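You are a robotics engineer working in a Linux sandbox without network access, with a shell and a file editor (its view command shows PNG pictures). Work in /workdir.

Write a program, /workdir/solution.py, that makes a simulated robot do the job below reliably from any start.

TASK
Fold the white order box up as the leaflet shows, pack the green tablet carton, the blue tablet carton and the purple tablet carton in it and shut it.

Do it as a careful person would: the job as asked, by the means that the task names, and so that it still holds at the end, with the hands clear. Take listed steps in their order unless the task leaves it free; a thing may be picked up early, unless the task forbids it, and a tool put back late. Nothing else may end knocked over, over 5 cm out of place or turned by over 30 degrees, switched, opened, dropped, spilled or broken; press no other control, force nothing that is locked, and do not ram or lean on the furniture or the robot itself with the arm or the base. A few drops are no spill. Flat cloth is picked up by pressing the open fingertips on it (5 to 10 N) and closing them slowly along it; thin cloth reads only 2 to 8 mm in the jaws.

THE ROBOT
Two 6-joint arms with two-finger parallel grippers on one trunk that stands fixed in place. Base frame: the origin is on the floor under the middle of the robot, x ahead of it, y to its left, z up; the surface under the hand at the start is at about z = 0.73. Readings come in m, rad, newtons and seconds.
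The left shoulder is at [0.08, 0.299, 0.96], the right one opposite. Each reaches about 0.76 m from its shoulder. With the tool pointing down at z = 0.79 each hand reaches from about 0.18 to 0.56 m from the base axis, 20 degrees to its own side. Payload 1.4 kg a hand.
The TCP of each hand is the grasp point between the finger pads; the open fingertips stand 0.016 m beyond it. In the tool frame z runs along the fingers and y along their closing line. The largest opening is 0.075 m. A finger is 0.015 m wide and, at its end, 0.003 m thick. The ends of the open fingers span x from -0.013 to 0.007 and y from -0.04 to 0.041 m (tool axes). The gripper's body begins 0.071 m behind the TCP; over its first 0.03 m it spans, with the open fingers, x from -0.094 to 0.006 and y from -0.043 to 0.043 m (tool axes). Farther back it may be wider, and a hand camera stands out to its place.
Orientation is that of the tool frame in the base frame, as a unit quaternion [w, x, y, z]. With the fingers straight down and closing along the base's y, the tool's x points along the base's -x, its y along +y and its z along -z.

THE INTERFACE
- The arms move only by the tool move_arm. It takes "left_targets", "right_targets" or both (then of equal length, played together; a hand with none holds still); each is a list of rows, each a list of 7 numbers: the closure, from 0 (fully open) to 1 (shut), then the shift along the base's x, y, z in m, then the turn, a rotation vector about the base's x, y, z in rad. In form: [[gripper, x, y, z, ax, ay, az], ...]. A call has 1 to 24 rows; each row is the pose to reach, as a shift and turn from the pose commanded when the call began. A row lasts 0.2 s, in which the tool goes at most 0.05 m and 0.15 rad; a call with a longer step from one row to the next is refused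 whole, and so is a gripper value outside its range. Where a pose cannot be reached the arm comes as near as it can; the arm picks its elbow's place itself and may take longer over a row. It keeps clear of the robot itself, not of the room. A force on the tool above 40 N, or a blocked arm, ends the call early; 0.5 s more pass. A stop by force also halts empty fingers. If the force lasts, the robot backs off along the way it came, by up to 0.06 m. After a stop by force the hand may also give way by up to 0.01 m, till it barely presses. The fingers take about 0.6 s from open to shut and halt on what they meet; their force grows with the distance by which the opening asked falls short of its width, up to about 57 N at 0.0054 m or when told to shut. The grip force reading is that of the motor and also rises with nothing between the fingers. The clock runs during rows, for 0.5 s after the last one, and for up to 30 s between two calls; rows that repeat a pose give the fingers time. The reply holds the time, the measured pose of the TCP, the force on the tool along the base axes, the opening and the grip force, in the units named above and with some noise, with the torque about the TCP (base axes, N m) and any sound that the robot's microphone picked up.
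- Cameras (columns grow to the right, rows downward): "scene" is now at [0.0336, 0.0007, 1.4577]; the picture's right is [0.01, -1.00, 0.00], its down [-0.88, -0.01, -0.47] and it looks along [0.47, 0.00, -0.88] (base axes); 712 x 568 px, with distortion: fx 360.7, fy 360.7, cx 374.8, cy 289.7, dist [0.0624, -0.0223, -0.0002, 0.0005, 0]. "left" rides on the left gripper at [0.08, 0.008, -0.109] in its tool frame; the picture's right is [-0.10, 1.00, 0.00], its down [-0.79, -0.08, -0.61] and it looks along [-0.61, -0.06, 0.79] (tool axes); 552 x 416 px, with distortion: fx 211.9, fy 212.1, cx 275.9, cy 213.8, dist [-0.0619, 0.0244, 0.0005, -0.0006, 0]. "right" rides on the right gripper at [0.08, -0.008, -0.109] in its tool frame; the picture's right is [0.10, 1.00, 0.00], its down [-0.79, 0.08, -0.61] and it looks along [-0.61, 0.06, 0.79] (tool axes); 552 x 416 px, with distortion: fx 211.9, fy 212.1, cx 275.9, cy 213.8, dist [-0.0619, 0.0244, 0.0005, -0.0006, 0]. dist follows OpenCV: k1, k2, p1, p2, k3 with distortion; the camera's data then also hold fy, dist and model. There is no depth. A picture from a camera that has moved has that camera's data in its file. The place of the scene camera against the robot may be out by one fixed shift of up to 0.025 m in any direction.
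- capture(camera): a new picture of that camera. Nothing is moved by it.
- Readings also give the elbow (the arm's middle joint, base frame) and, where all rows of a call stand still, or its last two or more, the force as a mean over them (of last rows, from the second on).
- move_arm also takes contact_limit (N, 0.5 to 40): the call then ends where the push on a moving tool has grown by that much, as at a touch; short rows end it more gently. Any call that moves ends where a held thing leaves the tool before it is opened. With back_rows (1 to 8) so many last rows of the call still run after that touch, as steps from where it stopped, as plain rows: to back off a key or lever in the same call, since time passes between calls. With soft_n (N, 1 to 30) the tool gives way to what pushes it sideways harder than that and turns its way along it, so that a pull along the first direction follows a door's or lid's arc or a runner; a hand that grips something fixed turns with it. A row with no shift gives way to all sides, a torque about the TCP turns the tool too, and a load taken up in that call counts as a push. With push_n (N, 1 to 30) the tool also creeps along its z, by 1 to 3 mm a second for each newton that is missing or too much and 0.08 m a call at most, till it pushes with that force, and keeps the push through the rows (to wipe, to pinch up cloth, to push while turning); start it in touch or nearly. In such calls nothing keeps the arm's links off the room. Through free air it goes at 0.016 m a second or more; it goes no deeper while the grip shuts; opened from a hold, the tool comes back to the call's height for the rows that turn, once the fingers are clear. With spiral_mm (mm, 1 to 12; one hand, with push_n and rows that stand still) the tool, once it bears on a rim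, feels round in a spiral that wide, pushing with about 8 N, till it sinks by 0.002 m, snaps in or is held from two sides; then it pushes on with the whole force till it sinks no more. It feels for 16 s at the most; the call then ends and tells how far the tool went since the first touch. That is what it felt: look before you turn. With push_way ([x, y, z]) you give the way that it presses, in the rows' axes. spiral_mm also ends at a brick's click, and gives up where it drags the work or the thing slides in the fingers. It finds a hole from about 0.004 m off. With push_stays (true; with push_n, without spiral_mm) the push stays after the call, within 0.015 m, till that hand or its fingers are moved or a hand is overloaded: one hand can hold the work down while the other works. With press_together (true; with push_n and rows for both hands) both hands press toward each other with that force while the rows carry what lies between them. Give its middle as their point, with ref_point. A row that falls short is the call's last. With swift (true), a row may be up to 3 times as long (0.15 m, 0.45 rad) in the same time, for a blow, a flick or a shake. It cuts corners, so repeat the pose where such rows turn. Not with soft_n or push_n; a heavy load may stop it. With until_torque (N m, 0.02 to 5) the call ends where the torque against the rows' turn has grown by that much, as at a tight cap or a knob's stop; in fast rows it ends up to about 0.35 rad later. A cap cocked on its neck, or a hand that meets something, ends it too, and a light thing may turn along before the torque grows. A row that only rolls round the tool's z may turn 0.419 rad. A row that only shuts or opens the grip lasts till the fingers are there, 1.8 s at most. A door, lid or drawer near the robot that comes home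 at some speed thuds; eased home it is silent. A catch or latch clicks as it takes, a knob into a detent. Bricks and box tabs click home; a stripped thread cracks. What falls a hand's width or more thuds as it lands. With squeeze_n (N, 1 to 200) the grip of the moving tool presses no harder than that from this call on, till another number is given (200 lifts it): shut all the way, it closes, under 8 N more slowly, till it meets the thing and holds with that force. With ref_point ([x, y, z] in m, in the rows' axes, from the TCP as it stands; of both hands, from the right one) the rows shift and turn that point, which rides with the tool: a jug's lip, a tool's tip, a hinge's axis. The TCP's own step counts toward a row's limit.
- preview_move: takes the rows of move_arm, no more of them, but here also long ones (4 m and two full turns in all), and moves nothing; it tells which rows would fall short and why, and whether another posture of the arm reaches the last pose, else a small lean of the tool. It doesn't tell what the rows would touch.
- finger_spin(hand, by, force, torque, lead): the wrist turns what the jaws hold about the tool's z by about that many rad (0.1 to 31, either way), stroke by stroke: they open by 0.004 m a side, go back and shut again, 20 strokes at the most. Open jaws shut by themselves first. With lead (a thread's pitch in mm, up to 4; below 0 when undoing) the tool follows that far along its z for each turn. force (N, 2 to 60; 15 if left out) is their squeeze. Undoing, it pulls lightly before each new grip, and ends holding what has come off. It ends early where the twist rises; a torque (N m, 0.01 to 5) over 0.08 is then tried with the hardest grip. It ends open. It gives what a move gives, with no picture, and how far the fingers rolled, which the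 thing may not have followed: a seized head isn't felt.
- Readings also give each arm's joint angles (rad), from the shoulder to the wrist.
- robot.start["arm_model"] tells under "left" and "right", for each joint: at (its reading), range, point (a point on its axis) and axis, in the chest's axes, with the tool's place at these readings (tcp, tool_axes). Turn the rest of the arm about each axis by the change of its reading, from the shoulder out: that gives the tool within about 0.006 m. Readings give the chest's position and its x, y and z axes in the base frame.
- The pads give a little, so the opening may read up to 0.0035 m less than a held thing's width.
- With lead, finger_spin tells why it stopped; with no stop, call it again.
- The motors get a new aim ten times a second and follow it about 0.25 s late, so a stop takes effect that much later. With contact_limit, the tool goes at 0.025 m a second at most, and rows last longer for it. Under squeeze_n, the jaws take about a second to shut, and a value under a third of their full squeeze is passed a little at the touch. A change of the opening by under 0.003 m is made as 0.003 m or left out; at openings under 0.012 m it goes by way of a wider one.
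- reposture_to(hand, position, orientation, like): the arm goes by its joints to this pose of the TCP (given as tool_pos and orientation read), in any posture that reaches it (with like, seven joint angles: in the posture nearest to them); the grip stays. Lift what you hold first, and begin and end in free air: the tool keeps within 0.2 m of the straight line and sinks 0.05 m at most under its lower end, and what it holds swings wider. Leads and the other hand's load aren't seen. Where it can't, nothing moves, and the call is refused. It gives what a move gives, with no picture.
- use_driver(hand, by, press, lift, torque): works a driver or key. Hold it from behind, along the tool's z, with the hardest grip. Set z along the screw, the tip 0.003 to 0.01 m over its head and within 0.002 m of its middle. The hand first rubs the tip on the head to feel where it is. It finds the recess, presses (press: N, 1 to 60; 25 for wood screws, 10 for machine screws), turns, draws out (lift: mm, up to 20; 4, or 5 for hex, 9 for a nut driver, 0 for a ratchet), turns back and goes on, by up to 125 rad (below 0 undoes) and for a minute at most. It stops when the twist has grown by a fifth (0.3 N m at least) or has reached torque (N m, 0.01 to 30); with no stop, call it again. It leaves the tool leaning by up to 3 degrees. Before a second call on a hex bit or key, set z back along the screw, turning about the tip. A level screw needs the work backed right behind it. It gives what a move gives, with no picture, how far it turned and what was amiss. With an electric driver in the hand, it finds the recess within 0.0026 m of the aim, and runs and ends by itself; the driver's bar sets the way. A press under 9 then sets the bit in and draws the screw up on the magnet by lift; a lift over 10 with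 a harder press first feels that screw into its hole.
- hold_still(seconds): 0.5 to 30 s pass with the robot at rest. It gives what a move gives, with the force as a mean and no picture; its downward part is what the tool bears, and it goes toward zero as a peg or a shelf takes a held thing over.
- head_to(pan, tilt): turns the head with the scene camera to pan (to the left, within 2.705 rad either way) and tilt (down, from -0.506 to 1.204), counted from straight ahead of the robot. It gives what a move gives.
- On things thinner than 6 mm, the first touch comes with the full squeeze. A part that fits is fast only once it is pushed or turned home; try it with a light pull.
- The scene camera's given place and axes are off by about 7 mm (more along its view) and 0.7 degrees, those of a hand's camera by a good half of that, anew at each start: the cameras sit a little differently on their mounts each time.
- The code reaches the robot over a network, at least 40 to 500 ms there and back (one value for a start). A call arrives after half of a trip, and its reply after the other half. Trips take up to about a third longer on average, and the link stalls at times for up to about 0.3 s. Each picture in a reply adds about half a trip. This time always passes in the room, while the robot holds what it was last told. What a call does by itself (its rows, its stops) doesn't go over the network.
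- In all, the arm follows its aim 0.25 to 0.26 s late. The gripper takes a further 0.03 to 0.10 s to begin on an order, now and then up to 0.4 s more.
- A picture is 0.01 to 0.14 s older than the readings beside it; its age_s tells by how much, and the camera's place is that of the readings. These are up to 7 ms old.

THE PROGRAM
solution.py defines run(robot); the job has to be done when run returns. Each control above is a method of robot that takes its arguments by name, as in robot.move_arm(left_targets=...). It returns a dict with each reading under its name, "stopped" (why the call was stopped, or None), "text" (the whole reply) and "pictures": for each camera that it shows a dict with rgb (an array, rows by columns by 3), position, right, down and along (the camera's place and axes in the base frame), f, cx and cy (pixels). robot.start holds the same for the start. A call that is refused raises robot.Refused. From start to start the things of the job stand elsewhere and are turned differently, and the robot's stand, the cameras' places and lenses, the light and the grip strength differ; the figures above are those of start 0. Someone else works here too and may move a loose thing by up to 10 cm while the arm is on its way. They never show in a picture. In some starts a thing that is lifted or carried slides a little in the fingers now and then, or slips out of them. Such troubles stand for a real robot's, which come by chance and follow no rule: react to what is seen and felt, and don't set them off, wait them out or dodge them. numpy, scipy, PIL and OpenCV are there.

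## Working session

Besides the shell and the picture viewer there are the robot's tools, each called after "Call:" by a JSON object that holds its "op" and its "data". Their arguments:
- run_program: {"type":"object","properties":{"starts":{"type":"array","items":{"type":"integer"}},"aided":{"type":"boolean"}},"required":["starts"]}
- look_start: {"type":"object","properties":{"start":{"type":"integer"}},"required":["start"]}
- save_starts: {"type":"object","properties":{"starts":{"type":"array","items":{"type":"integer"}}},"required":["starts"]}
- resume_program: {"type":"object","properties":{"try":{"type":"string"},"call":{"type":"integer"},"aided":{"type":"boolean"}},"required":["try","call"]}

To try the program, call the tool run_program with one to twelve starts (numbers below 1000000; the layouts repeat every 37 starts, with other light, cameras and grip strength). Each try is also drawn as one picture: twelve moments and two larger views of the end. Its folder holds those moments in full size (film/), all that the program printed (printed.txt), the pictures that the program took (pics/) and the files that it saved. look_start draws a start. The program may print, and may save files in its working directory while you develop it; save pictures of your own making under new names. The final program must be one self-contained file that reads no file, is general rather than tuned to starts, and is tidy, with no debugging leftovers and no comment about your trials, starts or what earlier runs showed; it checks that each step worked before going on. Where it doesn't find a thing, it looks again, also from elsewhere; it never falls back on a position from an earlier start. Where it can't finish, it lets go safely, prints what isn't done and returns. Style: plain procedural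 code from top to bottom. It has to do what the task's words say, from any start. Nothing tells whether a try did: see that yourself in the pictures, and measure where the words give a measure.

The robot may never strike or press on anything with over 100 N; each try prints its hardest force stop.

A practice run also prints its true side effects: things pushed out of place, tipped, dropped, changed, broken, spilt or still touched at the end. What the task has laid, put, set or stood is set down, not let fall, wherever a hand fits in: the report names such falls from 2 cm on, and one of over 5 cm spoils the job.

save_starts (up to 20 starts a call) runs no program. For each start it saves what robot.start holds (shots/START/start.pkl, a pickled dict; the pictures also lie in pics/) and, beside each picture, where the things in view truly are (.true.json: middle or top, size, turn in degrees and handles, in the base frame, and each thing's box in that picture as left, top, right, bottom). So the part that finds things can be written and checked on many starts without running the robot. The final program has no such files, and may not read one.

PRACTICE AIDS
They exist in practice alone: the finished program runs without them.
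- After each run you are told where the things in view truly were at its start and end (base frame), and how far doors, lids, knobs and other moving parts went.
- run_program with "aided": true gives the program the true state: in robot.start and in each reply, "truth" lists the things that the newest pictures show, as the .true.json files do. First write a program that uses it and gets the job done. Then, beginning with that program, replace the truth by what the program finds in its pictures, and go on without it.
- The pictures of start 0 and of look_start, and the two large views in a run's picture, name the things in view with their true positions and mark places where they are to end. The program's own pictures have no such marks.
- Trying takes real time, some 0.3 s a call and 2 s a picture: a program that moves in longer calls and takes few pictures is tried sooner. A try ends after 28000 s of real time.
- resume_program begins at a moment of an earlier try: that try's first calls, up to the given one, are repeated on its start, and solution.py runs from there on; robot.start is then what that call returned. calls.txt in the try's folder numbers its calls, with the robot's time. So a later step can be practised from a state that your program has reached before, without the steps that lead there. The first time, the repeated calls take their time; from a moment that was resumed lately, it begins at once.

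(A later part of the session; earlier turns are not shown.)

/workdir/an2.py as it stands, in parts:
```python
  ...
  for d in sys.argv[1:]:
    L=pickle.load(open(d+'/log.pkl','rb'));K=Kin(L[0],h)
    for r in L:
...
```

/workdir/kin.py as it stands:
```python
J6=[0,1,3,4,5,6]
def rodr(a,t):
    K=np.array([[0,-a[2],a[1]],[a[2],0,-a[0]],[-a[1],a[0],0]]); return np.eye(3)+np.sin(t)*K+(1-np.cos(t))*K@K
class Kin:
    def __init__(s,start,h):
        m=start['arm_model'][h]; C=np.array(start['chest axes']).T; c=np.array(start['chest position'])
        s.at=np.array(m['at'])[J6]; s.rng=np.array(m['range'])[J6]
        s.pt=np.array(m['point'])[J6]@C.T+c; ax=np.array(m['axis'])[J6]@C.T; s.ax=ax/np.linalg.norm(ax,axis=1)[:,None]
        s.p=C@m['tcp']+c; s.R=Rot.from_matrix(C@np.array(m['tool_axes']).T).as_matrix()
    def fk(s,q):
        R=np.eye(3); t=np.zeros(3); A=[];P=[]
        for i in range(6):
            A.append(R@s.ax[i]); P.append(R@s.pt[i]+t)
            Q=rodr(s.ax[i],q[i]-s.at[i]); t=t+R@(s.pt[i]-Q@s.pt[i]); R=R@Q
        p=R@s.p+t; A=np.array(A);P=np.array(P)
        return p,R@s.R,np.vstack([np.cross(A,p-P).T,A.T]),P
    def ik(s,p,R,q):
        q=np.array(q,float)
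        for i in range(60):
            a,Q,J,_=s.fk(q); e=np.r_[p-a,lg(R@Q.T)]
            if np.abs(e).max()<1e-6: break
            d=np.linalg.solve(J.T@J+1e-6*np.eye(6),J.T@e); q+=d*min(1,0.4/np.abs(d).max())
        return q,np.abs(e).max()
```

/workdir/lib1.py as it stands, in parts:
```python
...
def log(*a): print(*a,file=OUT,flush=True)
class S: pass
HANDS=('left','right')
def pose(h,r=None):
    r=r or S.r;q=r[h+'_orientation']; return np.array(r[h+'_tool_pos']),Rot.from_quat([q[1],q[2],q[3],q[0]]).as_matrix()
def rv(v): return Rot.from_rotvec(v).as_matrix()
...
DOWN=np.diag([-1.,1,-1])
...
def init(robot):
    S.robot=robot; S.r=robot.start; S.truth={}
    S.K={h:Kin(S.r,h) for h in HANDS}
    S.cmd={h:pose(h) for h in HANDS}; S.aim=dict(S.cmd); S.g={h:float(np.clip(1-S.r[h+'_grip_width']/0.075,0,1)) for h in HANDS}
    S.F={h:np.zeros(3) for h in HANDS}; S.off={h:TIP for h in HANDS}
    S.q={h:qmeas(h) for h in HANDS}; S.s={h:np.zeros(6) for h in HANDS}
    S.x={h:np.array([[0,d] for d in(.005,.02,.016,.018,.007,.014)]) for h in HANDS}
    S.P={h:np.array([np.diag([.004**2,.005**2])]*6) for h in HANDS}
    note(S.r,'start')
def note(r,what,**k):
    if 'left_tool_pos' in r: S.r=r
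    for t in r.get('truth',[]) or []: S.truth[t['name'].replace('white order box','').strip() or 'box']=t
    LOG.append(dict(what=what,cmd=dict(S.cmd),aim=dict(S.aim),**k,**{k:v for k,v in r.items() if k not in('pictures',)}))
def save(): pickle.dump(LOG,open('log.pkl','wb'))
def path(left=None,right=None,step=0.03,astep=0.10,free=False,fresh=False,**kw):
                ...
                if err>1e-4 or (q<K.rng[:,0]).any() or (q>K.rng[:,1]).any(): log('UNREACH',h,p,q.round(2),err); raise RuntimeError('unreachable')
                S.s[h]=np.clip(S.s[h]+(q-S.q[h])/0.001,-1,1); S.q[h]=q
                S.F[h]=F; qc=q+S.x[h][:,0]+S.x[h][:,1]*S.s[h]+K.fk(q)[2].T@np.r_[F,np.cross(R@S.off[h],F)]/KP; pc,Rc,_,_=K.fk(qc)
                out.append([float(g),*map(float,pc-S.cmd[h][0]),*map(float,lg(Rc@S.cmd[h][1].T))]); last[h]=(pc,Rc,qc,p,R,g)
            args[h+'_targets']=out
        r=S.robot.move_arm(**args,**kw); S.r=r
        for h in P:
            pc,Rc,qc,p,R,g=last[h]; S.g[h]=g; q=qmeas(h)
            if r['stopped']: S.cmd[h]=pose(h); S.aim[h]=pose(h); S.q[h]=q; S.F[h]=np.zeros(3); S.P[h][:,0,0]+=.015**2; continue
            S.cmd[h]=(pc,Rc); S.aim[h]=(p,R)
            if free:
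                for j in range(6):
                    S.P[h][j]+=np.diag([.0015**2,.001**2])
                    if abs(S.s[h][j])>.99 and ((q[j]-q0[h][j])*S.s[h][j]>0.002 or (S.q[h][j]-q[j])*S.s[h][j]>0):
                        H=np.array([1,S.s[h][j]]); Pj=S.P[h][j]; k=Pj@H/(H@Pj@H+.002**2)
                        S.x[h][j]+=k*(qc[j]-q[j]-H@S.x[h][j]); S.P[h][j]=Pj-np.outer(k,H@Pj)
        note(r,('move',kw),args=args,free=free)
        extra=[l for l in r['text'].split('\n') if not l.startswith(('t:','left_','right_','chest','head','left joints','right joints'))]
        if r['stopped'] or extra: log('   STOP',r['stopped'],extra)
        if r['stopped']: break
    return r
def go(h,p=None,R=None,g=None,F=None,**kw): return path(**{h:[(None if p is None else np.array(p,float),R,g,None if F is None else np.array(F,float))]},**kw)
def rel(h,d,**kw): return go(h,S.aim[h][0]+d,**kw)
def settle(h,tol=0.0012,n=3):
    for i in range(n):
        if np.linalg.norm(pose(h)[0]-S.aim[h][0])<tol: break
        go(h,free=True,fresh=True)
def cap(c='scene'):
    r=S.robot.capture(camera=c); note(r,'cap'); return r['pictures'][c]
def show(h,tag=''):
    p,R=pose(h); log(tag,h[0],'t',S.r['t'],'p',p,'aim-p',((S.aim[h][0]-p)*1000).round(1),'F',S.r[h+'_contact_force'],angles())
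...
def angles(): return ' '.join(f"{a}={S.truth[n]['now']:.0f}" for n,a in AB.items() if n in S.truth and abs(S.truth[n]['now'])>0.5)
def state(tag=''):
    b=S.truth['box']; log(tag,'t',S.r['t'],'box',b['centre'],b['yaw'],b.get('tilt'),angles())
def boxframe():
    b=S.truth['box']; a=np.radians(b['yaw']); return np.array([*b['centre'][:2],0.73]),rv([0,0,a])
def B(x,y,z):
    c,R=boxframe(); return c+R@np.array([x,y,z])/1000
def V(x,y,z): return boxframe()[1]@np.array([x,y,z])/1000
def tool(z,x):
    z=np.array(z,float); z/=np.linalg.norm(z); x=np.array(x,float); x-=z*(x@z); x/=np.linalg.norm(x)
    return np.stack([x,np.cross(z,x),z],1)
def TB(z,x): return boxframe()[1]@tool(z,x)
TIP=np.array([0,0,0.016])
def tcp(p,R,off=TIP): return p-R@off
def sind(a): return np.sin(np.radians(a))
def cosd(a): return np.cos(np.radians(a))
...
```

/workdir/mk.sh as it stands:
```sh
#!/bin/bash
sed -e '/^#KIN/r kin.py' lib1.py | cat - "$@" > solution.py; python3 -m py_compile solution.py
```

View /workdir/pics/ov.png

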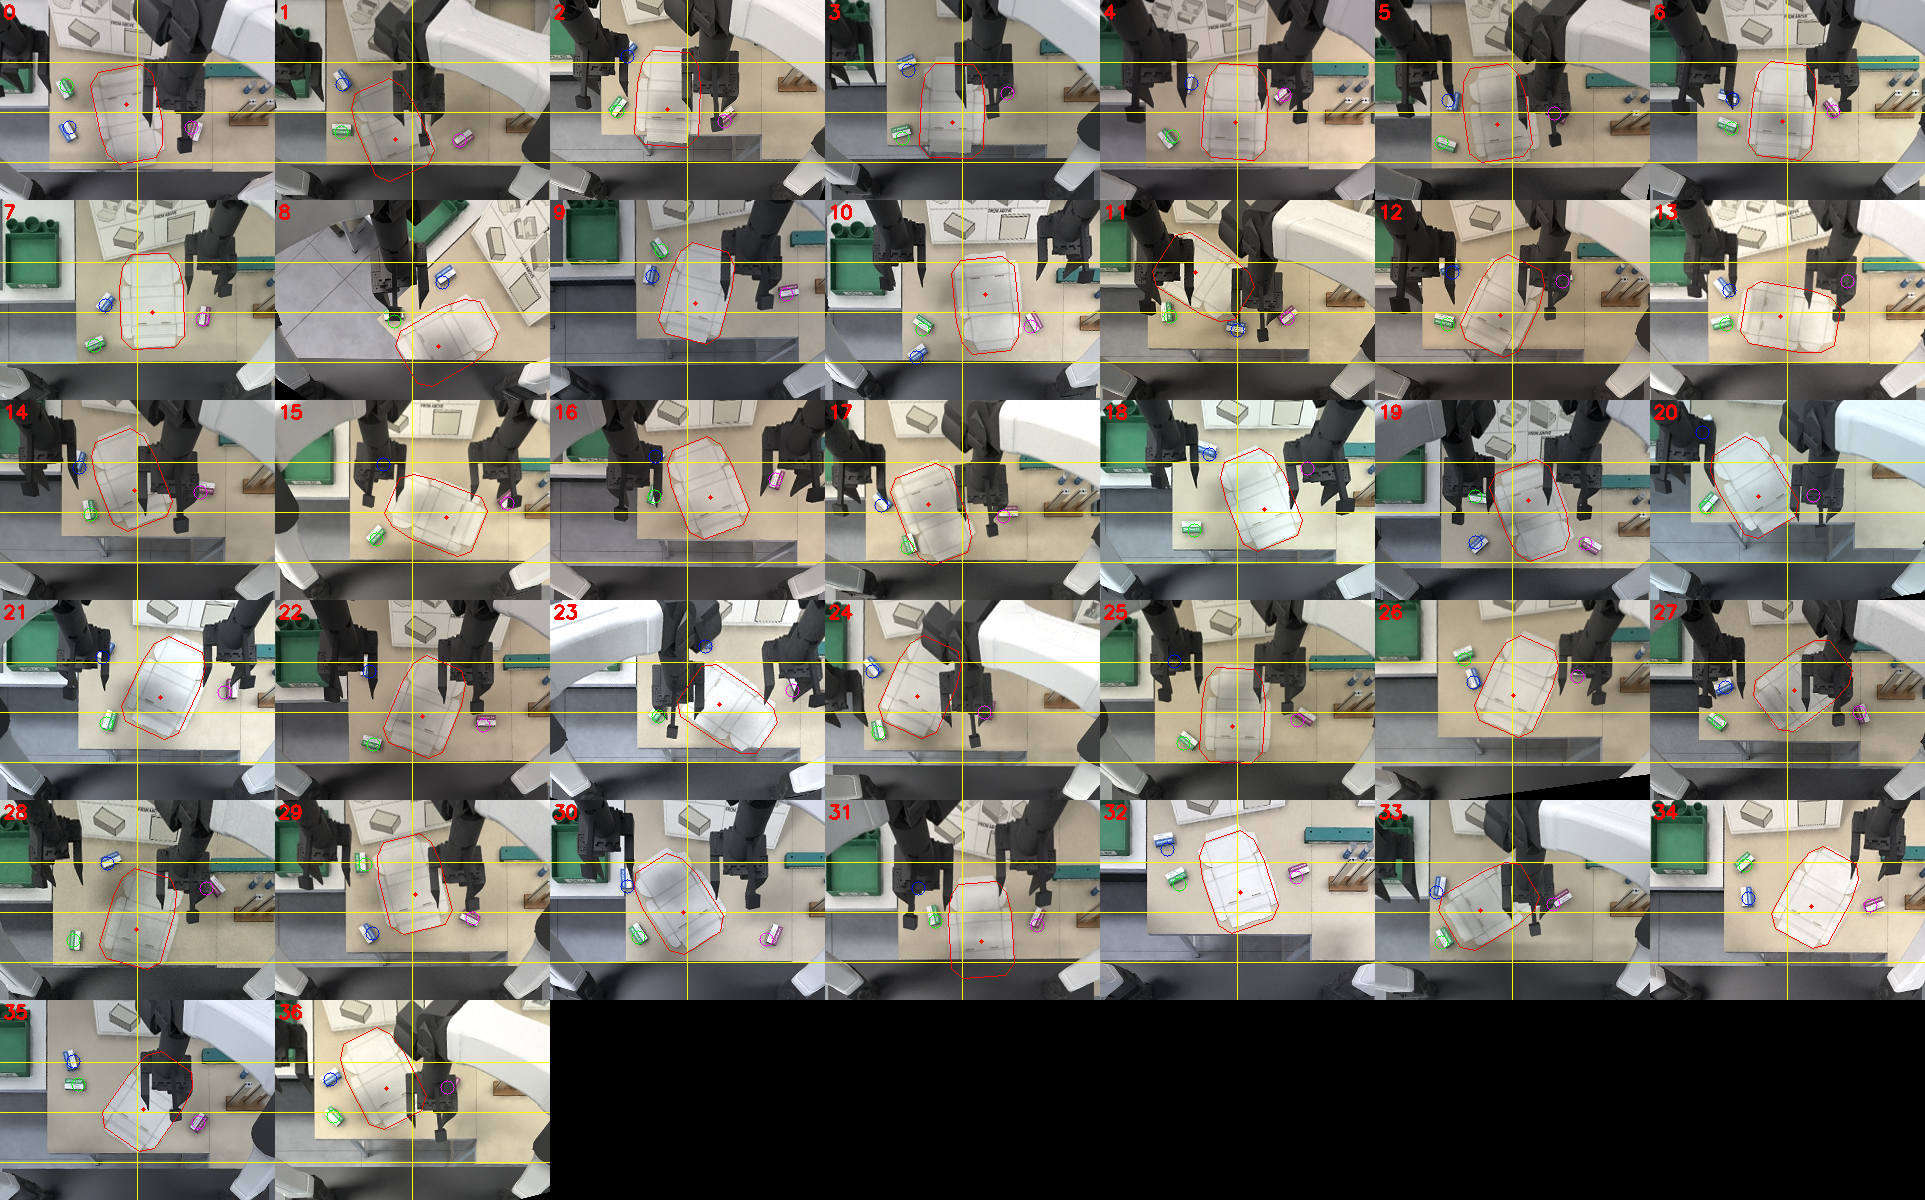

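```bash
cd /workdir; python3 - <<'EOF'
s=open('lib1.py').read()
s=s.replace("LOG.append(dict(what=what,","LOG.append(dict(snap=pickle.dumps({k:getattr(S,k) for k in SNAP}),what=what,")
s=s.replace("class S: pass","class S: pass\nSNAP=('cmd','aim','g','q','s','x','P','F','off','truth','model')\nRESUME=None\n#RES")
s=s.replace("    S.K={h:Kin(S.r,h) for h in HANDS}","    old=pickle.loads(RESUME) if RESUME else {}\n    S.model=old.get('model') or {k:S.r[k] for k in('arm_model','chest axes','chest position')}\n    S.K={h:Kin(S.model,h) for h in HANDS}")
s=s.replace("    note(S.r,'start')","    for k,v in old.items(): setattr(S,k,v)\n    note(S.r,'start')")
open('lib1.py','w').write(s)
EOF
cat > mk.py <<'EOF'
import sys,pickle,py_compile
# mk.py file.py [try time]   -> builds solution.py; with try+time embeds the state and prints the call number
s=open('lib1.py').read().replace('#KIN',open('kin.py').read())+open(sys.argv[1]).read()
if len(sys.argv)>2:
    import glob
    d=glob.glob('runs/'+sys.argv[2]+'*')[0]; t=float(sys.argv[3])
    L=[r for r in pickle.load(open(d+'/log.pkl','rb')) if abs(r.get('t',-9)-t)<0.051]
    s=s.replace('#RES','RESUME='+repr(L[-1]['snap']))
    print([l for l in open(d+'/calls.txt') if abs(float(l.split()[1])-t)<0.3])
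open('solution.py','w').write(s); py_compile.compile('solution.py',doraise=True)
EOF
cat > ops.py <<'EOF'
def hold(h,x,y,R,f=18):
    S.off[h]=TIP
    go(h,tcp(B(x,y,25),R),R,1,F=[0,0,0],free=True); go(h,tcp(B(x,y,12),R),free=True); settle(h)
    go(h,tcp(B(x,y,3),R),step=0.008); go(h,F=[0,0,-f]); state('hold')
def unhold(h,up=0.02):
    go(h,F=[0,0,0]); rel(h,[0,0,up])
def sh(h,t):
    p,Q=pose(h); c,Rb=boxframe(); x=(Rb.T@(p+Q@S.off[h]-c)*1000); log(t,S.r['t'],x.round(1),'F',(Rb.T@S.r[h+'_contact_force']).round(0),angles(),S.truth['box']['centre'][:2],S.truth['box']['yaw']); return x
def way(h,pts,R=None,**kw):
    R=S.aim[h][1] if R is None else R
    return path(**{h:[(tcp(B(*p),R,S.off[h]),R,None,np.zeros(3)) for p in pts]},**kw)
def pry(h,hinge,out,L,R,N=13,top=60):
    hinge=np.array([*hinge,0.]); out=np.array([*out,0.]); up=np.array([0,0,1.])
    o=-(boxframe()[1]@out)@R; S.off[h]=off=np.array([0,np.sign(o[1])*0.003,0.016])
    P=lambda r,z: tcp(B(*(hinge+out*r+up*z)),R,off); Fv=lambda r,z: V(*(out*r+up*z))*1000
    go(h,P(L+6,30),R,1,F=[0,0,0],free=True); go(h,P(L+6,8),free=True); settle(h)
    go(h,P(L+6,-1),F=[0,0,-2],step=0.005); sh(h,'down')
    go(h,P(L-7,-1),F=Fv(-N,-2),step=0.008); r0=(sh(h,'in')-hinge)@out
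    path(**{h:[(P(r0-L+L*cosd(a*top/60),(L-3)*sind(a*top/60)*(1-a/300)),None,None,Fv(-N*k,2)) for a,k in[(0,1),(6,1),(14,1),(25,.8),(40,.5),(60,.3)]]},step=0.003); sh(h,'up')
EOF
cat > e3.py <<'EOF'
def main():
    path(left=[(np.array([0.3,0.3,0.92]),DOWN,1)],right=[(np.array([0.35,-0.3,0.92]),DOWN,1)],free=True); cap(); state()
    hold('left',25,0,TB([sind(35),0,-cosd(35)],[0,-1,0]))
    h='right';R=TB([0,0,-1],[0,-1,0])
    pry(h,(86.5,0),(1,0),41,R)
    way(h,[(115,0,35),(135,0,25),(135,0,8)]); sh(h,'back')
    arc=lambda a,r=30:(86.5-6+r*cosd(a)+1.5*sind(a),0,r*sind(a)-1.5*cosd(a))
    way(h,[(120,0,8),(110,0,15),(100,0,23),(90,0,28),arc(90)],step=0.01); sh(h,'90')
    way(h,[(125,0,20)]); sh(h,'rest')
    unhold('left'); hold('left',-10,0,S.aim['left'][1])
    for a in(110,130,150,170):
        way(h,[(100,0,22),arc(90)]+[arc(b) for b in range(110,a+1,20)],step=0.01); sh(h,f'{a}')
        way(h,[arc(b) for b in range(a-20,89,-20)]+[(125,0,22)]); sh(h,'rest')
        if a==130:
            for i in range(3): note(S.robot.hold_still(seconds=3),'still'); sh(h,'wait')
    cap(h);cap('left');cap()
    for i in range(3): note(S.robot.hold_still(seconds=5),'still'); sh(h,'wait')
EOF
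cat ops.py e3.py > x.py; python3 mk.py x.py
```

```text
(no output)
```

Call:
{"op": "run_program", "data": {"starts": [7], "aided": true}}

```text
start 7: the program ran to its end; ended at 81 s after 46 calls; force stops 0; side effects: order box is still touched; picture: runs/010_start7/film.png
truly, at the start (base frame, m): white order box middle [0.4, -0.059, 0.731], turned -88.0 degrees; green tablet carton middle [0.267, 0.171, 0.738], turned 113.0 degrees; white order box inside top [0.401, -0.059, 0.733], turned -88.0 degrees; blue tablet carton middle [0.428, 0.13, 0.738], turned 142.0 degrees; purple tablet carton middle [0.371, -0.259, 0.738], turned 173.0 degrees; white order box right front ear middle [0.324, -0.168, 0.731], turned to -0.0 degrees (shut 90.0, open 0.0); white order box right side middle [0.403, -0.166, 0.731], turned to -0.0 degrees (shut 90.0, open 0.0); white order box front wall middle [0.323, -0.061, 0.731], turned to -0.0 degrees (shut 90.0, open 0.0); white order box right back ear middle [0.48, -0.163, 0.731], turned to 0.0 degrees (shut 90.0, open 0.0); white order box wall top middle [0.299, -0.062, 0.731], turned to -0.0 degrees (shut 90.0, open 0.0); white order box inner wall middle [0.275, -0.063, 0.731], turned to -0.0 degrees (shut 90.0, open 0.0); white order box back wall middle [0.477, -0.056, 0.731], turned to -0.0 degrees (shut 90.0, open 0.0); white order box right lid wing middle [0.554, -0.151, 0.731], turned to 0.0 degrees (shut 90.0, open 0.0); white order box left front ear middle [0.318, 0.045, 0.732], turned to -0.0 degrees (shut 90.0, open 0.0); white order box left side middle [0.396, 0.048, 0.731], turned to -0.0 degrees (shut 90.0, open 0.0); white order box lid middle [0.549, -0.054, 0.732],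 turned to 0.0 degrees (shut 90.0, open 0.0)
truly, at the end (base frame, m): white order box middle [0.401, -0.055, 0.731], turned -89.0 degrees; green tablet carton middle [0.267, 0.171, 0.738], turned 113.0 degrees; white order box inside top [0.403, -0.055, 0.733], turned -89.0 degrees; blue tablet carton middle [0.428, 0.13, 0.738], turned 142.0 degrees; purple tablet carton middle [0.371, -0.259, 0.738], turned 173.0 degrees; white order box right side middle [0.404, -0.162, 0.732], turned to 2.5 degrees (shut 90.0, open 0.0); white order box back wall middle [0.479, -0.053, 0.731], turned to 0.1 degrees (shut 90.0, open 0.0); white order box front wall middle [0.324, -0.057, 0.732], turned to 0.2 degrees (shut 90.0, open 0.0); white order box left side middle [0.399, 0.052, 0.732], turned to 0.1 degrees (shut 90.0, open 0.0); white order box right front ear middle [0.325, -0.164, 0.732], turned to 0.2 degrees (shut 90.0, open 0.0); white order box right back ear middle [0.48, -0.16, 0.732], turned to 0.1 degrees (shut 90.0, open 0.0); white order box wall top middle [0.3, -0.057, 0.732], turned to -0.0 degrees (shut 90.0, open 0.0); white order box left back ear middle [0.475, 0.054, 0.732], turned to 0.4 degrees (shut 90.0, open 0.0); white order box left front ear middle [0.32, 0.05, 0.732], turned to 0.3 degrees (shut 90.0, open 0.0); white order box inner wall middle [0.277, -0.058, 0.732], turned to -0.0 degrees (shut 90.0, open 0.0); white order box lid middle [0.551, -0.051, 0.732], turned to 0.0 degrees (shut 90.0, open 0.0)
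truly, parts that move: white order box right front ear turns from 90 (shut) to 0 (open) degrees: -0 at the start, -0 to 0.2 on the way, 0.2 at the end; white order box right side turns from 90 (shut) to 0 (open) degrees: -0 at the start, -0 to 2.5 on the way, 2.5 at the end; white order box front wall turns from 90 (shut) to 0 (open) degrees: -0 at the start, -0 to 0.2 on the way, 0.2 at the end; white order box right back ear turns from 90 (shut) to 0 (open) degrees: 0 at the start, 0 to 0.1 on the way, 0.1 at the end; white order box wall top turns from 90 (shut) to 0 (open) degrees: -0 at the start, -0 to -0 on the way, -0 at the end; white order box inner wall turns from 90 (shut) to 0 (open) degrees: -0 at the start, -0 to -0 on the way, -0 at the end; white order box back wall turns from 90 (shut) to 0 (open) degrees: -0 at the start, -0 to 0.2 on the way, 0.1 at the end; white order box right lid wing turns from 90 (shut) to 0 (open) degrees: 0 at the start, 0 to 0 on the way, 0 at the end
```

```bash
cd /workdir; d=$(ls -d runs/* | tail -1); cat $d/log.txt
```

```text
 t 1.8 box [0.4, -0.059, 0.731] -88.0 0 
hold t 11.1 box [0.4, -0.059, 0.731] -88.0 0 
down 17.3 [133.9  -3.   -1.1] F [-0. -1.  7.]  [0.4, -0.059] -88.0
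in 18.7 [116.   -2.8  -0.1] F [14. -3.  3.]  [0.4, -0.059] -88.0
up 22.7 [78.3 -1.  31.1] F [ 0. -0. -2.] Rs=2 [0.401, -0.054] -89.0
back 24.1 [132.9  -5.6   9.2] F [-1.  0.  1.] Rs=2 [0.401, -0.054] -89.0
90 26.6 [81.1 -3.5 30.5] F [ 2. -2.  1.] Rs=2 [0.401, -0.054] -89.0
rest 27.6 [122.5  -5.6  16.3] F [-1.  3. -3.] Rs=2 [0.401, -0.054] -89.0
hold t 36.7 box [0.401, -0.055, 0.731] -89.0 0 Rs=2
110 38.6 [73.8 -4.8 29.6] F [ 2. -3.  1.] Rs=2 [0.401, -0.055] -89.0
rest 39.8 [125.5  -5.8  19.4] F [-0.  3. -0.] Rs=2 [0.401, -0.055] -89.0
130 42.2 [62.7 -2.4 23.3] F [ 2. -2.  1.] Rs=2 [0.401, -0.055] -89.0
rest 43.6 [124.8  -3.   20.4] F [ 0.  3. -1.] Rs=2 [0.401, -0.055] -89.0
wait 47.2 [125.   -0.6  20.6] F [-2.  3. -0.] Rs=2 [0.401, -0.055] -89.0
wait 50.7 [125.1  -0.7  20.8] F [-1.  2. -1.] Rs=2 [0.401, -0.055] -89.0
wait 54.3 [125.1  -0.8  20.9] F [-1.  2. -1.] Rs=2 [0.401, -0.055] -89.0
150 57.1 [57.2 -3.6 14.9] F [ 2. -3.  2.] Rs=2 [0.401, -0.055] -89.0
rest 58.7 [123.   -4.5  18.1] F [-1.  3. -1.] Rs=2 [0.401, -0.055] -89.0
170 61.8 [51.8 -3.   6.7] F [ 1. -3.  1.] Rs=2 [0.401, -0.055] -89.0
rest 63.6 [122.3  -4.8  18.8] F [-0.  2. -1.] Rs=2 [0.401, -0.055] -89.0
wait 69.5 [122.5  -2.4  19.1] F [-0.  2. -1.] Rs=2 [0.401, -0.055] -89.0
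wait 75.1 [122.6  -2.4  19.3] F [-0.  1. -1.] Rs=2 [0.401, -0.055] -89.0
wait 80.6 [122.6  -2.5  19.6] F [-1.  2. -1.] Rs=2 [0.401, -0.055] -89.0
```

```bash
cd /workdir; cat > e4.py <<'EOF'
def main():
    path(left=[(np.array([0.3,0.3,0.92]),DOWN,1)],right=[(np.array([0.35,-0.3,0.92]),DOWN,1)],free=True)
    RL=tool([0,-1,-0.55],[0,0,-1])
    go('left',[0.38,0.06,0.88],RL,0,free=True)
    for R,g in[(DOWN,1),(rv([0,0,1.57])@DOWN,1),(rv([0,0,1.57])@DOWN,0.6),(rv([0,0,.8])@DOWN,0.6)]:
        go('right',[0.38,-0.01,0.84],R,g,free=True); show('right'); show('left'); cap('left')
EOF
cat ops.py e4.py > x.py; python3 mk.py x.py
```

```text
(no output)
```

Call:
{"op": "run_program", "data": {"starts": [7], "aided": true}}

```text
start 7: the program crashed; ended at 10 s after 7 calls; force stops 0; side effects: none; picture: runs/011_start7/film.png
truly, at the start (base frame, m): white order box middle [0.4, -0.059, 0.731], turned -88.0 degrees; green tablet carton middle [0.267, 0.171, 0.738], turned 113.0 degrees; white order box inside top [0.401, -0.059, 0.733], turned -88.0 degrees; blue tablet carton middle [0.428, 0.13, 0.738], turned 142.0 degrees; purple tablet carton middle [0.371, -0.259, 0.738], turned 173.0 degrees; white order box right front ear middle [0.324, -0.168, 0.731], turned to -0.0 degrees (shut 90.0, open 0.0); white order box right side middle [0.403, -0.166, 0.731], turned to -0.0 degrees (shut 90.0, open 0.0); white order box front wall middle [0.323, -0.061, 0.731], turned to -0.0 degrees (shut 90.0, open 0.0); white order box right back ear middle [0.48, -0.163, 0.731], turned to 0.0 degrees (shut 90.0, open 0.0); white order box wall top middle [0.299, -0.062, 0.731], turned to -0.0 degrees (shut 90.0, open 0.0); white order box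 inner wall middle [0.275, -0.063, 0.731], turned to -0.0 degrees (shut 90.0, open 0.0); white order box back wall middle [0.477, -0.056, 0.731], turned to -0.0 degrees (shut 90.0, open 0.0); white order box right lid wing middle [0.554, -0.151, 0.731], turned to 0.0 degrees (shut 90.0, open 0.0); white order box left front ear middle [0.318, 0.045, 0.732], turned to -0.0 degrees (shut 90.0, open 0.0); white order box left side middle [0.396, 0.048, 0.731], turned to -0.0 degrees (shut 90.0, open 0.0); white order box lid middle [0.549, -0.054, 0.732], turned to 0.0 degrees (shut 90.0, open 0.0)
truly, at the end (base frame, m): white order box middle [0.4, -0.059, 0.731], turned -88.0 degrees; green tablet carton middle [0.267, 0.171, 0.738], turned 113.0 degrees; white order box inside top [0.401, -0.059, 0.733], turned -88.0 degrees; blue tablet carton middle [0.428, 0.13, 0.738], turned 142.0 degrees; purple tablet carton middle [0.371, -0.259, 0.738], turned 173.0 degrees; white order box left side middle [0.396, 0.048, 0.731], turned to -0.0 degrees (shut 90.0, open 0.0); white order box front wall middle [0.323, -0.061, 0.731], turned to -0.0 degrees (shut 90.0, open 0.0); white order box left front ear middle [0.318, 0.045, 0.732], turned to -0.0 degrees (shut 90.0, open 0.0); white order box wall top middle [0.299, -0.062, 0.731], turned to -0.0 degrees (shut 90.0, open 0.0); white order box back wall middle [0.477, -0.056, 0.731], turned to -0.0 degrees (shut 90.0, open 0.0); white order box left back ear middle [0.473, 0.05, 0.731], turned to 0.0 degrees (shut 90.0, open 0.0); white order box inner wall middle [0.275, -0.063, 0.731], turned to -0.0 degrees (shut 90.0, open 0.0); white order box right side middle [0.403, -0.166, 0.731], turned to -0.0 degrees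 (shut 90.0, open 0.0); white order box right front ear middle [0.324, -0.168, 0.731], turned to -0.0 degrees (shut 90.0, open 0.0); white order box lid middle [0.549, -0.054, 0.732], turned to 0.0 degrees (shut 90.0, open 0.0); white order box right back ear middle [0.48, -0.163, 0.731], turned to 0.0 degrees (shut 90.0, open 0.0)
truly, parts that move: white order box right front ear turns from 90 (shut) to 0 (open) degrees: -0 at the start, -0 to -0 on the way, -0 at the end; white order box right side turns from 90 (shut) to 0 (open) degrees: -0 at the start, -0 to -0 on the way, -0 at the end; white order box front wall turns from 90 (shut) to 0 (open) degrees: -0 at the start, -0 to -0 on the way, -0 at the end; white order box right back ear turns from 90 (shut) to 0 (open) degrees: 0 at the start, 0 to 0 on the way, 0 at the end; white order box wall top turns from 90 (shut) to 0 (open) degrees: -0 at the start, -0 to -0 on the way, -0 at the end; white order box inner wall turns from 90 (shut) to 0 (open) degrees: -0 at the start, -0 to -0 on the way, -0 at the end; white order box back wall turns from 90 (shut) to 0 (open) degrees: -0 at the start, -0 to -0 on the way, -0 at the end; white order box right lid wing turns from 90 (shut) to 0 (open) degrees: 0 at the start, 0 to 0 on the way, 0 at the end
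Traceback (most recent call last):
  File "solution.py", line 127, in run
    try: main()
         ~~~~^^
  File "solution.py", line 153, in main
    go('right',[0.38,-0.01,0.84],R,g,free=True); show('right'); show('left'); cap('left')
    ~~^^^^^^^^^^^^^^^^^^^^^^^^^^^^^^^^^^^^^^^^^
  File "solution.py", line 98, in go
    def go(h,p=None,R=None,g=None,F=None,**kw): return path(**{h:[(None if p is None else np.array(p,float),R,g,None if F is None else np.array(F,float))]},**kw)
                                                       ~~~~^^^^^^^^^^^^^^^^^^^^^^^^^^^^^^^^^^^^^^^^^^^^^^^^^^^^^^^^^^^^^^^^^^^^^^^^^^^^^^^^^^^^^^^^^^^^^^^^^^^^^^
  File "solution.py", line 82, in path
    r=S.robot.move_arm(**args,**kw); S.r=r
Refused: row 1 steps farther than a row can; nothing moved
```

```bash
cd /workdir; d=$(ls -d runs/* | tail -1); cat $d/log.txt; python3 -c "
import cv2,glob,numpy as np
f=sorted(glob.glob('$d/pics/*left.png'))[1:]
ims=[cv2.resize(cv2.imread(x)[:300,100:450],None,fx=2,fy=2,interpolation=cv2.INTER_CUBIC) for x in f]
ims=[(255*(i/255.)**0.6).astype('uint8') for i in ims]
cv2.imwrite('pics/ov.png',np.vstack([np.hstack(ims[:2]),np.hstack(ims[2:])]))
"
```

```text
 r t 9.0 p [ 0.3803 -0.0112  0.8415] aim-p [-0.3  1.2 -1.5] F [-2.7, -1.8, -0.1] 
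 l t 9.0 p [0.3819 0.0604 0.879 ] aim-p [-1.9 -0.4  1. ] F [-3.3, 0.4, 0.2] 
   STOP None ['right hand out of reach, approached as far as the arm can: row 3 (row 3: the arm would meet the other arm; short by 0.001 m and 0.105 rad)']
 r t 10.3 p [ 0.3793 -0.0125  0.8408] aim-p [ 0.7  2.5 -0.8] F [-3.3, -3.9, -0.1] 
 l t 10.3 p [0.382  0.0603 0.8791] aim-p [-2.  -0.3  0.9] F [-3.0, 1.0, -0.4] Traceback (most recent call last):
  File "<string>", line 6, in <module>
    cv2.imwrite('pics/ov.png',np.vstack([np.hstack(ims[:2]),np.hstack(ims[2:])]))
                                                            ~~~~~~~~~^^^^^^^^^
    return _nx.concatenate(arrs, 1, dtype=dtype, casting=casting)
           ~~~~~~~~~~~~~~~^^^^^^^^^^^^^^^^^^^^^^^^^^^^^^^^^^^^^^^
ValueError: need at least one array to concatenate
```

View /workdir/pics/ov.png

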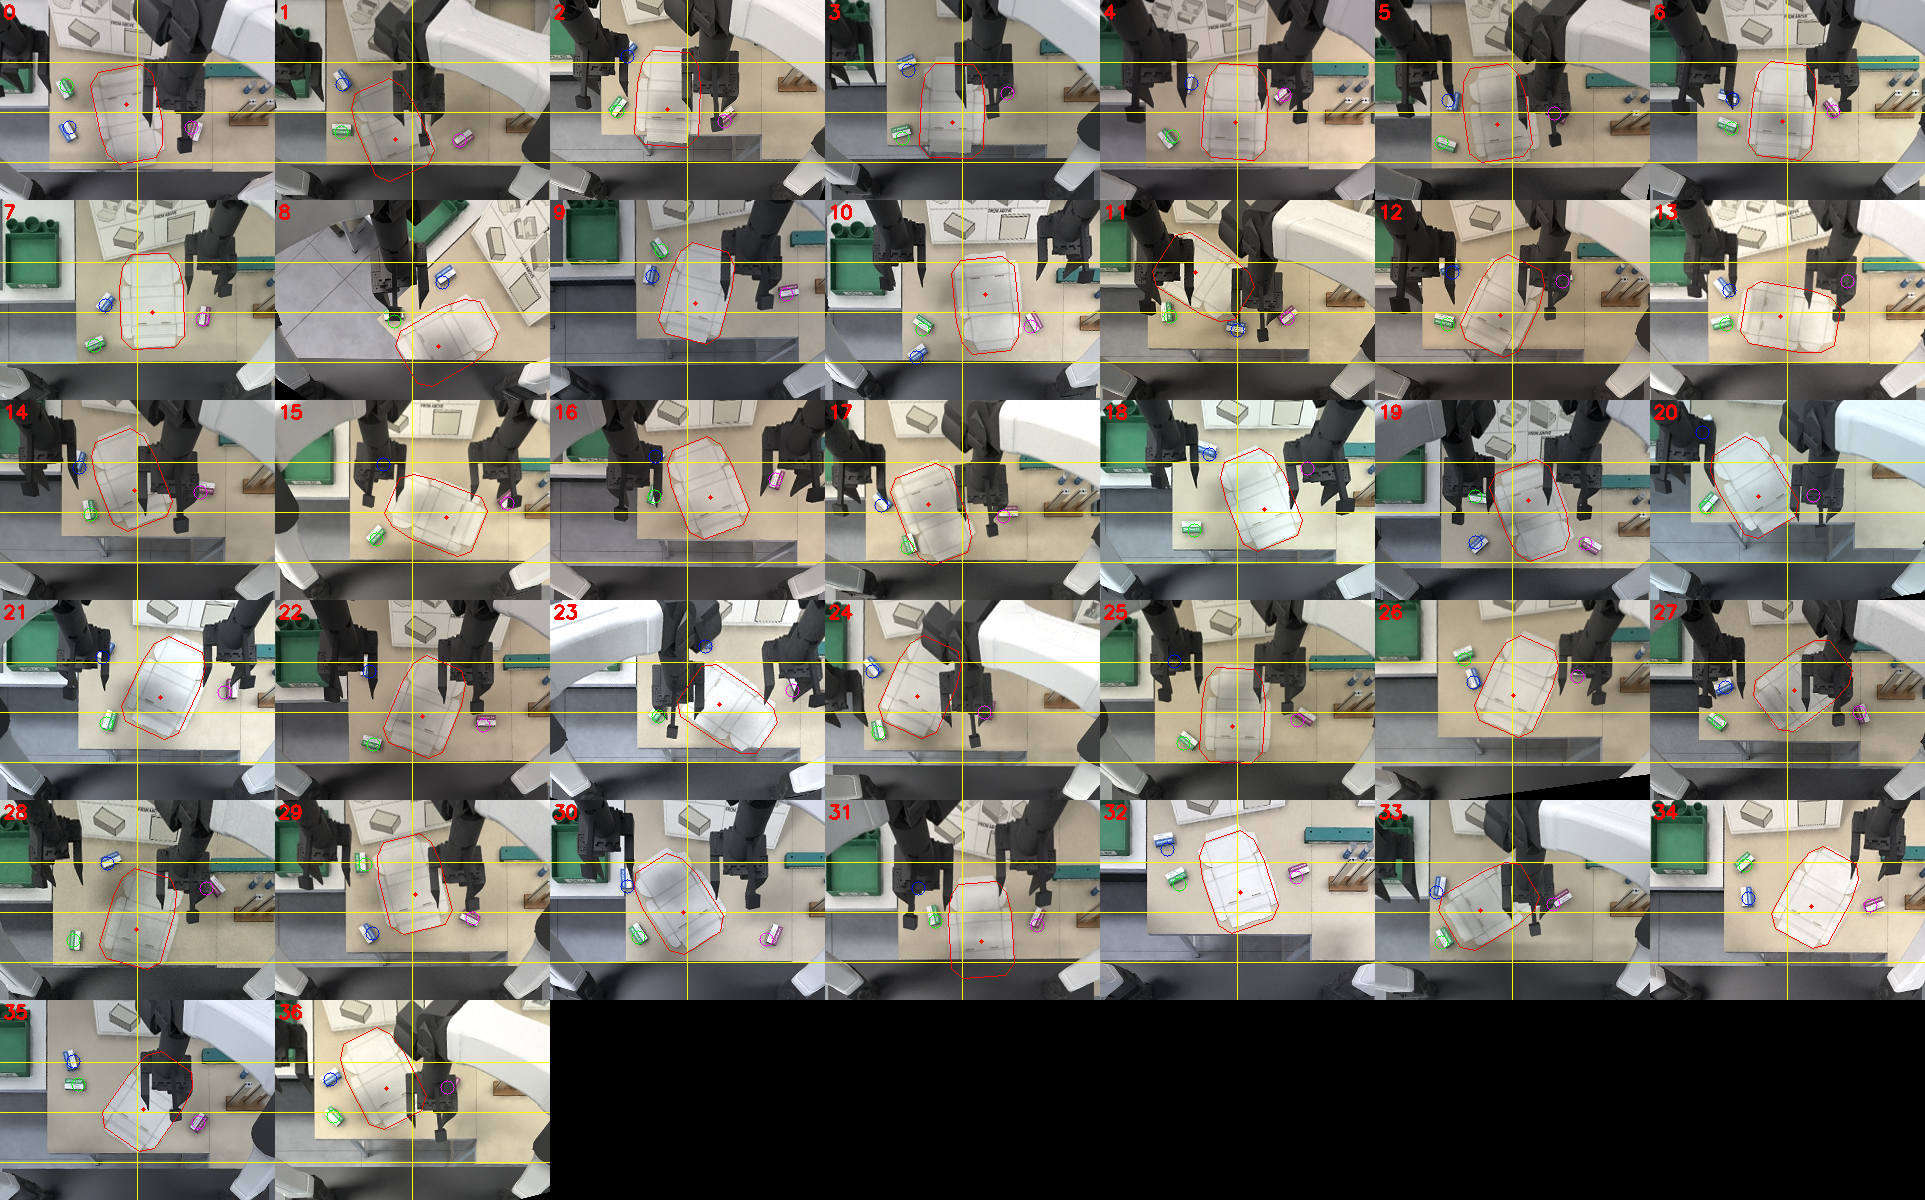

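```bash
cd /workdir; rm pics/ov.png; python3 - <<'EOF'
s=open('lib1.py').read()
s=s.replace("if r['stopped']: S.cmd[h]=pose(h)","if r['stopped'] or h+' hand out of reach' in r['text']: S.cmd[h]=pose(h)")
s=s.replace("        if r['stopped']: break","        if r['stopped'] or 'out of reach' in r['text']: break")
open('lib1.py','w').write(s)
EOF
cat > e4.py <<'EOF'
def main():
    path(left=[(np.array([0.3,0.3,0.92]),DOWN,1)],right=[(np.array([0.35,-0.3,0.92]),DOWN,1)],free=True)
    RL=tool([0,-1,-0.55],[0,0,-1])
    go('left',[0.36,0.06,0.89],RL,1,free=True)
    for R,g in[(DOWN,1),(rv([0,0,-1.3])@DOWN,1),(rv([0,0,1.0])@DOWN,1),(rv([0,0,1.0])@DOWN,0.6)]:
        go('right',[0.36,-0.02,0.815],R,g,free=True); show('right'); cap('left')
EOF
cat ops.py e4.py > x.py; python3 mk.py x.py
```

```text
(no output)
```

Call:
{"op": "run_program", "data": {"starts": [7], "aided": true}}

```text
start 7: the program ran to its end; ended at 19 s after 10 calls; force stops 0; side effects: none; picture: runs/012_start7/film.png
truly, at the start (base frame, m): white order box middle [0.4, -0.059, 0.731], turned -88.0 degrees; green tablet carton middle [0.267, 0.171, 0.738], turned 113.0 degrees; white order box inside top [0.401, -0.059, 0.733], turned -88.0 degrees; blue tablet carton middle [0.428, 0.13, 0.738], turned 142.0 degrees; purple tablet carton middle [0.371, -0.259, 0.738], turned 173.0 degrees; white order box right front ear middle [0.324, -0.168, 0.731], turned to -0.0 degrees (shut 90.0, open 0.0); white order box right side middle [0.403, -0.166, 0.731], turned to -0.0 degrees (shut 90.0, open 0.0); white order box front wall middle [0.323, -0.061, 0.731], turned to -0.0 degrees (shut 90.0, open 0.0); white order box right back ear middle [0.48, -0.163, 0.731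], turned to 0.0 degrees (shut 90.0, open 0.0); white order box wall top middle [0.299, -0.062, 0.731], turned to -0.0 degrees (shut 90.0, open 0.0); white order box inner wall middle [0.275, -0.063, 0.731], turned to -0.0 degrees (shut 90.0, open 0.0); white order box back wall middle [0.477, -0.056, 0.731], turned to -0.0 degrees (shut 90.0, open 0.0); white order box right lid wing middle [0.554, -0.151, 0.731], turned to 0.0 degrees (shut 90.0, open 0.0); white order box left front ear middle [0.318, 0.045, 0.732], turned to -0.0 degrees (shut 90.0, open 0.0); white order box left side middle [0.396, 0.048, 0.731], turned to -0.0 degrees (shut 90.0, open 0.0); white order box lid middle [0.549, -0.054, 0.732], turned to 0.0 degrees (shut 90.0, open 0.0)
truly, at the end (base frame, m): white order box middle [0.4, -0.059, 0.731], turned -88.0 degrees; green tablet carton middle [0.267, 0.171, 0.738], turned 113.0 degrees; white order box inside top [0.401, -0.059, 0.733], turned -88.0 degrees; blue tablet carton middle [0.428, 0.13, 0.738], turned 142.0 degrees; purple tablet carton middle [0.371, -0.259, 0.738], turned 173.0 degrees; white order box front wall middle [0.323, -0.061, 0.731], turned to -0.0 degrees (shut 90.0, open 0.0); white order box wall top middle [0.299, -0.062, 0.731], turned to -0.0 degrees (shut 90.0, open 0.0); white order box left side middle [0.396, 0.048, 0.731], turned to -0.0 degrees (shut 90.0, open 0.0); white order box left front ear middle [0.318, 0.045, 0.732], turned to -0.0 degrees (shut 90.0, open 0.0); white order box inner wall middle [0.275, -0.063, 0.731], turned to -0.0 degrees (shut 90.0, open 0.0); white order box back wall middle [0.477, -0.056, 0.731], turned to -0.0 degrees (shut 90.0, open 0.0); white order box left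 back ear middle [0.473, 0.05, 0.731], turned to 0.0 degrees (shut 90.0, open 0.0); white order box right side middle [0.403, -0.166, 0.731], turned to -0.0 degrees (shut 90.0, open 0.0); white order box right front ear middle [0.324, -0.168, 0.731], turned to -0.0 degrees (shut 90.0, open 0.0); white order box right back ear middle [0.48, -0.163, 0.731], turned to 0.0 degrees (shut 90.0, open 0.0); white order box lid middle [0.549, -0.054, 0.732], turned to 0.0 degrees (shut 90.0, open 0.0)
truly, parts that move: white order box right front ear turns from 90 (shut) to 0 (open) degrees: -0 at the start, -0 to -0 on the way, -0 at the end; white order box right side turns from 90 (shut) to 0 (open) degrees: -0 at the start, -0 to -0 on the way, -0 at the end; white order box front wall turns from 90 (shut) to 0 (open) degrees: -0 at the start, -0 to -0 on the way, -0 at the end; white order box right back ear turns from 90 (shut) to 0 (open) degrees: 0 at the start, 0 to 0 on the way, 0 at the end; white order box wall top turns from 90 (shut) to 0 (open) degrees: -0 at the start, -0 to -0 on the way, -0 at the end; white order box inner wall turns from 90 (shut) to 0 (open) degrees: -0 at the start, -0 to -0 on the way, -0 at the end; white order box back wall turns from 90 (shut) to 0 (open) degrees: -0 at the start, -0 to -0 on the way, -0 at the end; white order box right lid wing turns from 90 (shut) to 0 (open) degrees: 0 at the start, 0 to 0 on the way, 0 at the end
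```

```bash
cd /workdir; d=$(ls -d runs/* | tail -1); cat $d/log.txt; python3 -c "
import cv2,glob,numpy as np
f=sorted(glob.glob('$d/pics/*left.png'))[1:]
ims=[cv2.resize(cv2.imread(x)[:220,170:390],None,fx=2,fy=2,interpolation=cv2.INTER_CUBIC) for x in f]
ims=[(255*(i/255.)**0.6).astype('uint8') for i in ims]
cv2.imwrite('pics/ov.png',np.hstack(ims))
"
```

```text
 r t 8.8 p [ 0.3588 -0.0212  0.8145] aim-p [1.2 1.2 0.5] F [-2.4, -1.5, 0.1] 
 r t 12.1 p [ 0.3569 -0.0199  0.8122] aim-p [ 3.1 -0.1  2.8] F [1.6, 2.0, -0.7] 
   STOP None ['right hand out of reach, approached as far as the arm can: row 22 (row 22: the arm would meet the other arm; short by 0.005 m and 0.052 rad)']
 r t 17.1 p [ 0.361  -0.02    0.8166] aim-p [0. 0. 0.] F [0.0, 1.0, -0.2] 
   STOP None ['right hand out of reach, approached as far as the arm can: row 1 (row 1: the arm would meet the other arm; short by 0.008 m and 0.105 rad)']
 r t 18.5 p [ 0.3613 -0.0202  0.8165] aim-p [0. 0. 0.] F [1.3, 0.6, 0.0] 
```

View /workdir/pics/ov.png

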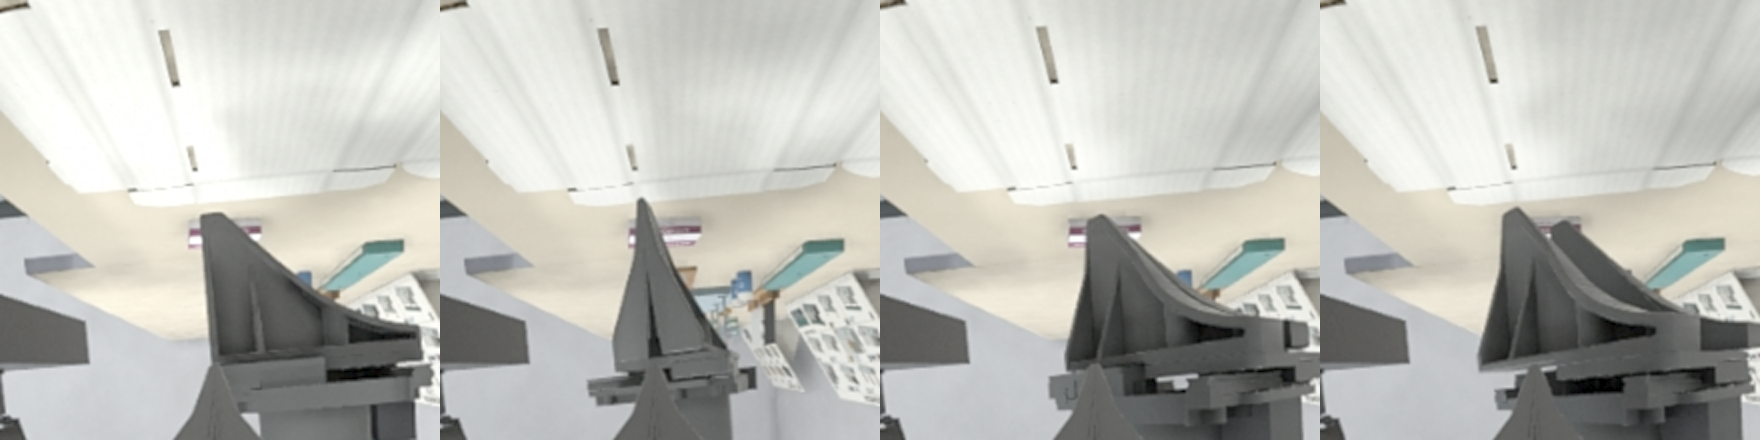

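```bash
cd /workdir; cat >> ops.py <<'EOF'
def trial(sg,beta,mode,N,dn,y=0,hinge=86.5,L=41):
    h,o=('right','left') if sg>0 else ('left','right'); name=h+(' side' if y==0 else ' lid wing')
    go(h,B(sg*200,y,120),DOWN,F=[0,0,0],free=True)
    hold(o,sg*-5,y,TB([sg*sind(35),0,-cosd(35)],[0,-1,0]),20)
    z=[-sg*sind(beta),0,-cosd(beta)]
    R=TB(z,[-sg,0,0] if mode=='edge' else [0,-1,0]); sy=np.sign((boxframe()[1].T@R)[0,1])*sg
    S.off[h]=off=np.array({'pad':[0,sy*.0375,.016],'shut':[0,-sy*.003,.016],'edge':[.006,0,.016]}[mode])
    P=lambda r,z: tcp(B(sg*(hinge+r),y,z),R,off); Fv=lambda r,z: V(sg*r,0,z)*1000
    log('==',name,beta,mode,N,dn)
    go(h,P(L+7,30),R,0 if mode=='pad' else 1,free=True); go(h,P(L+7,8),free=True); settle(h)
    go(h,P(L+7,-1),F=[0,0,-2],step=0.005); sh(h,'down')
    go(h,P(L-7,-1),F=Fv(-N,-3),step=0.008); go(h,F=Fv(-N,-dn)); r0=abs(sh(h,'in')[0])-hinge; cap(h)
    for a,k in[(5,1),(14,1),(25,.8),(40,.5)]:
        go(h,P(r0-L+L*cosd(a),(L-3)*sind(a)*(1-a/300)),F=Fv(-N*k,2),step=0.003); sh(h,'up')
    go(h,P(L+15,30),F=[0,0,0]); sh(h,'rest'); rel(h,[0,0,0.06]); unhold(o,0.08)
EOF
cat > e5.py <<'EOF'
def main():
    path(left=[(np.array([0.3,0.3,0.92]),DOWN,1)],right=[(np.array([0.35,-0.3,0.92]),DOWN,1)],free=True); cap(); state()
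    k=round(S.truth['box']['centre'][1]*1000)
    C={10:[(12,'pad',13,6),(22,'pad',13,6)],19:[(3,'shut',13,6),(12,'shut',13,6)],20:[(4,'edge',13,6),(14,'edge',13,6)]}[k]
    trial(1,*C[0]); go('left',[0.3,0.25,0.85],DOWN,free=True); go('right',[0.3,-0.2,0.85],DOWN,free=True); trial(-1,*C[1])
EOF
cat ops.py e5.py > x.py; python3 mk.py x.py
```

```text
(no output)
```

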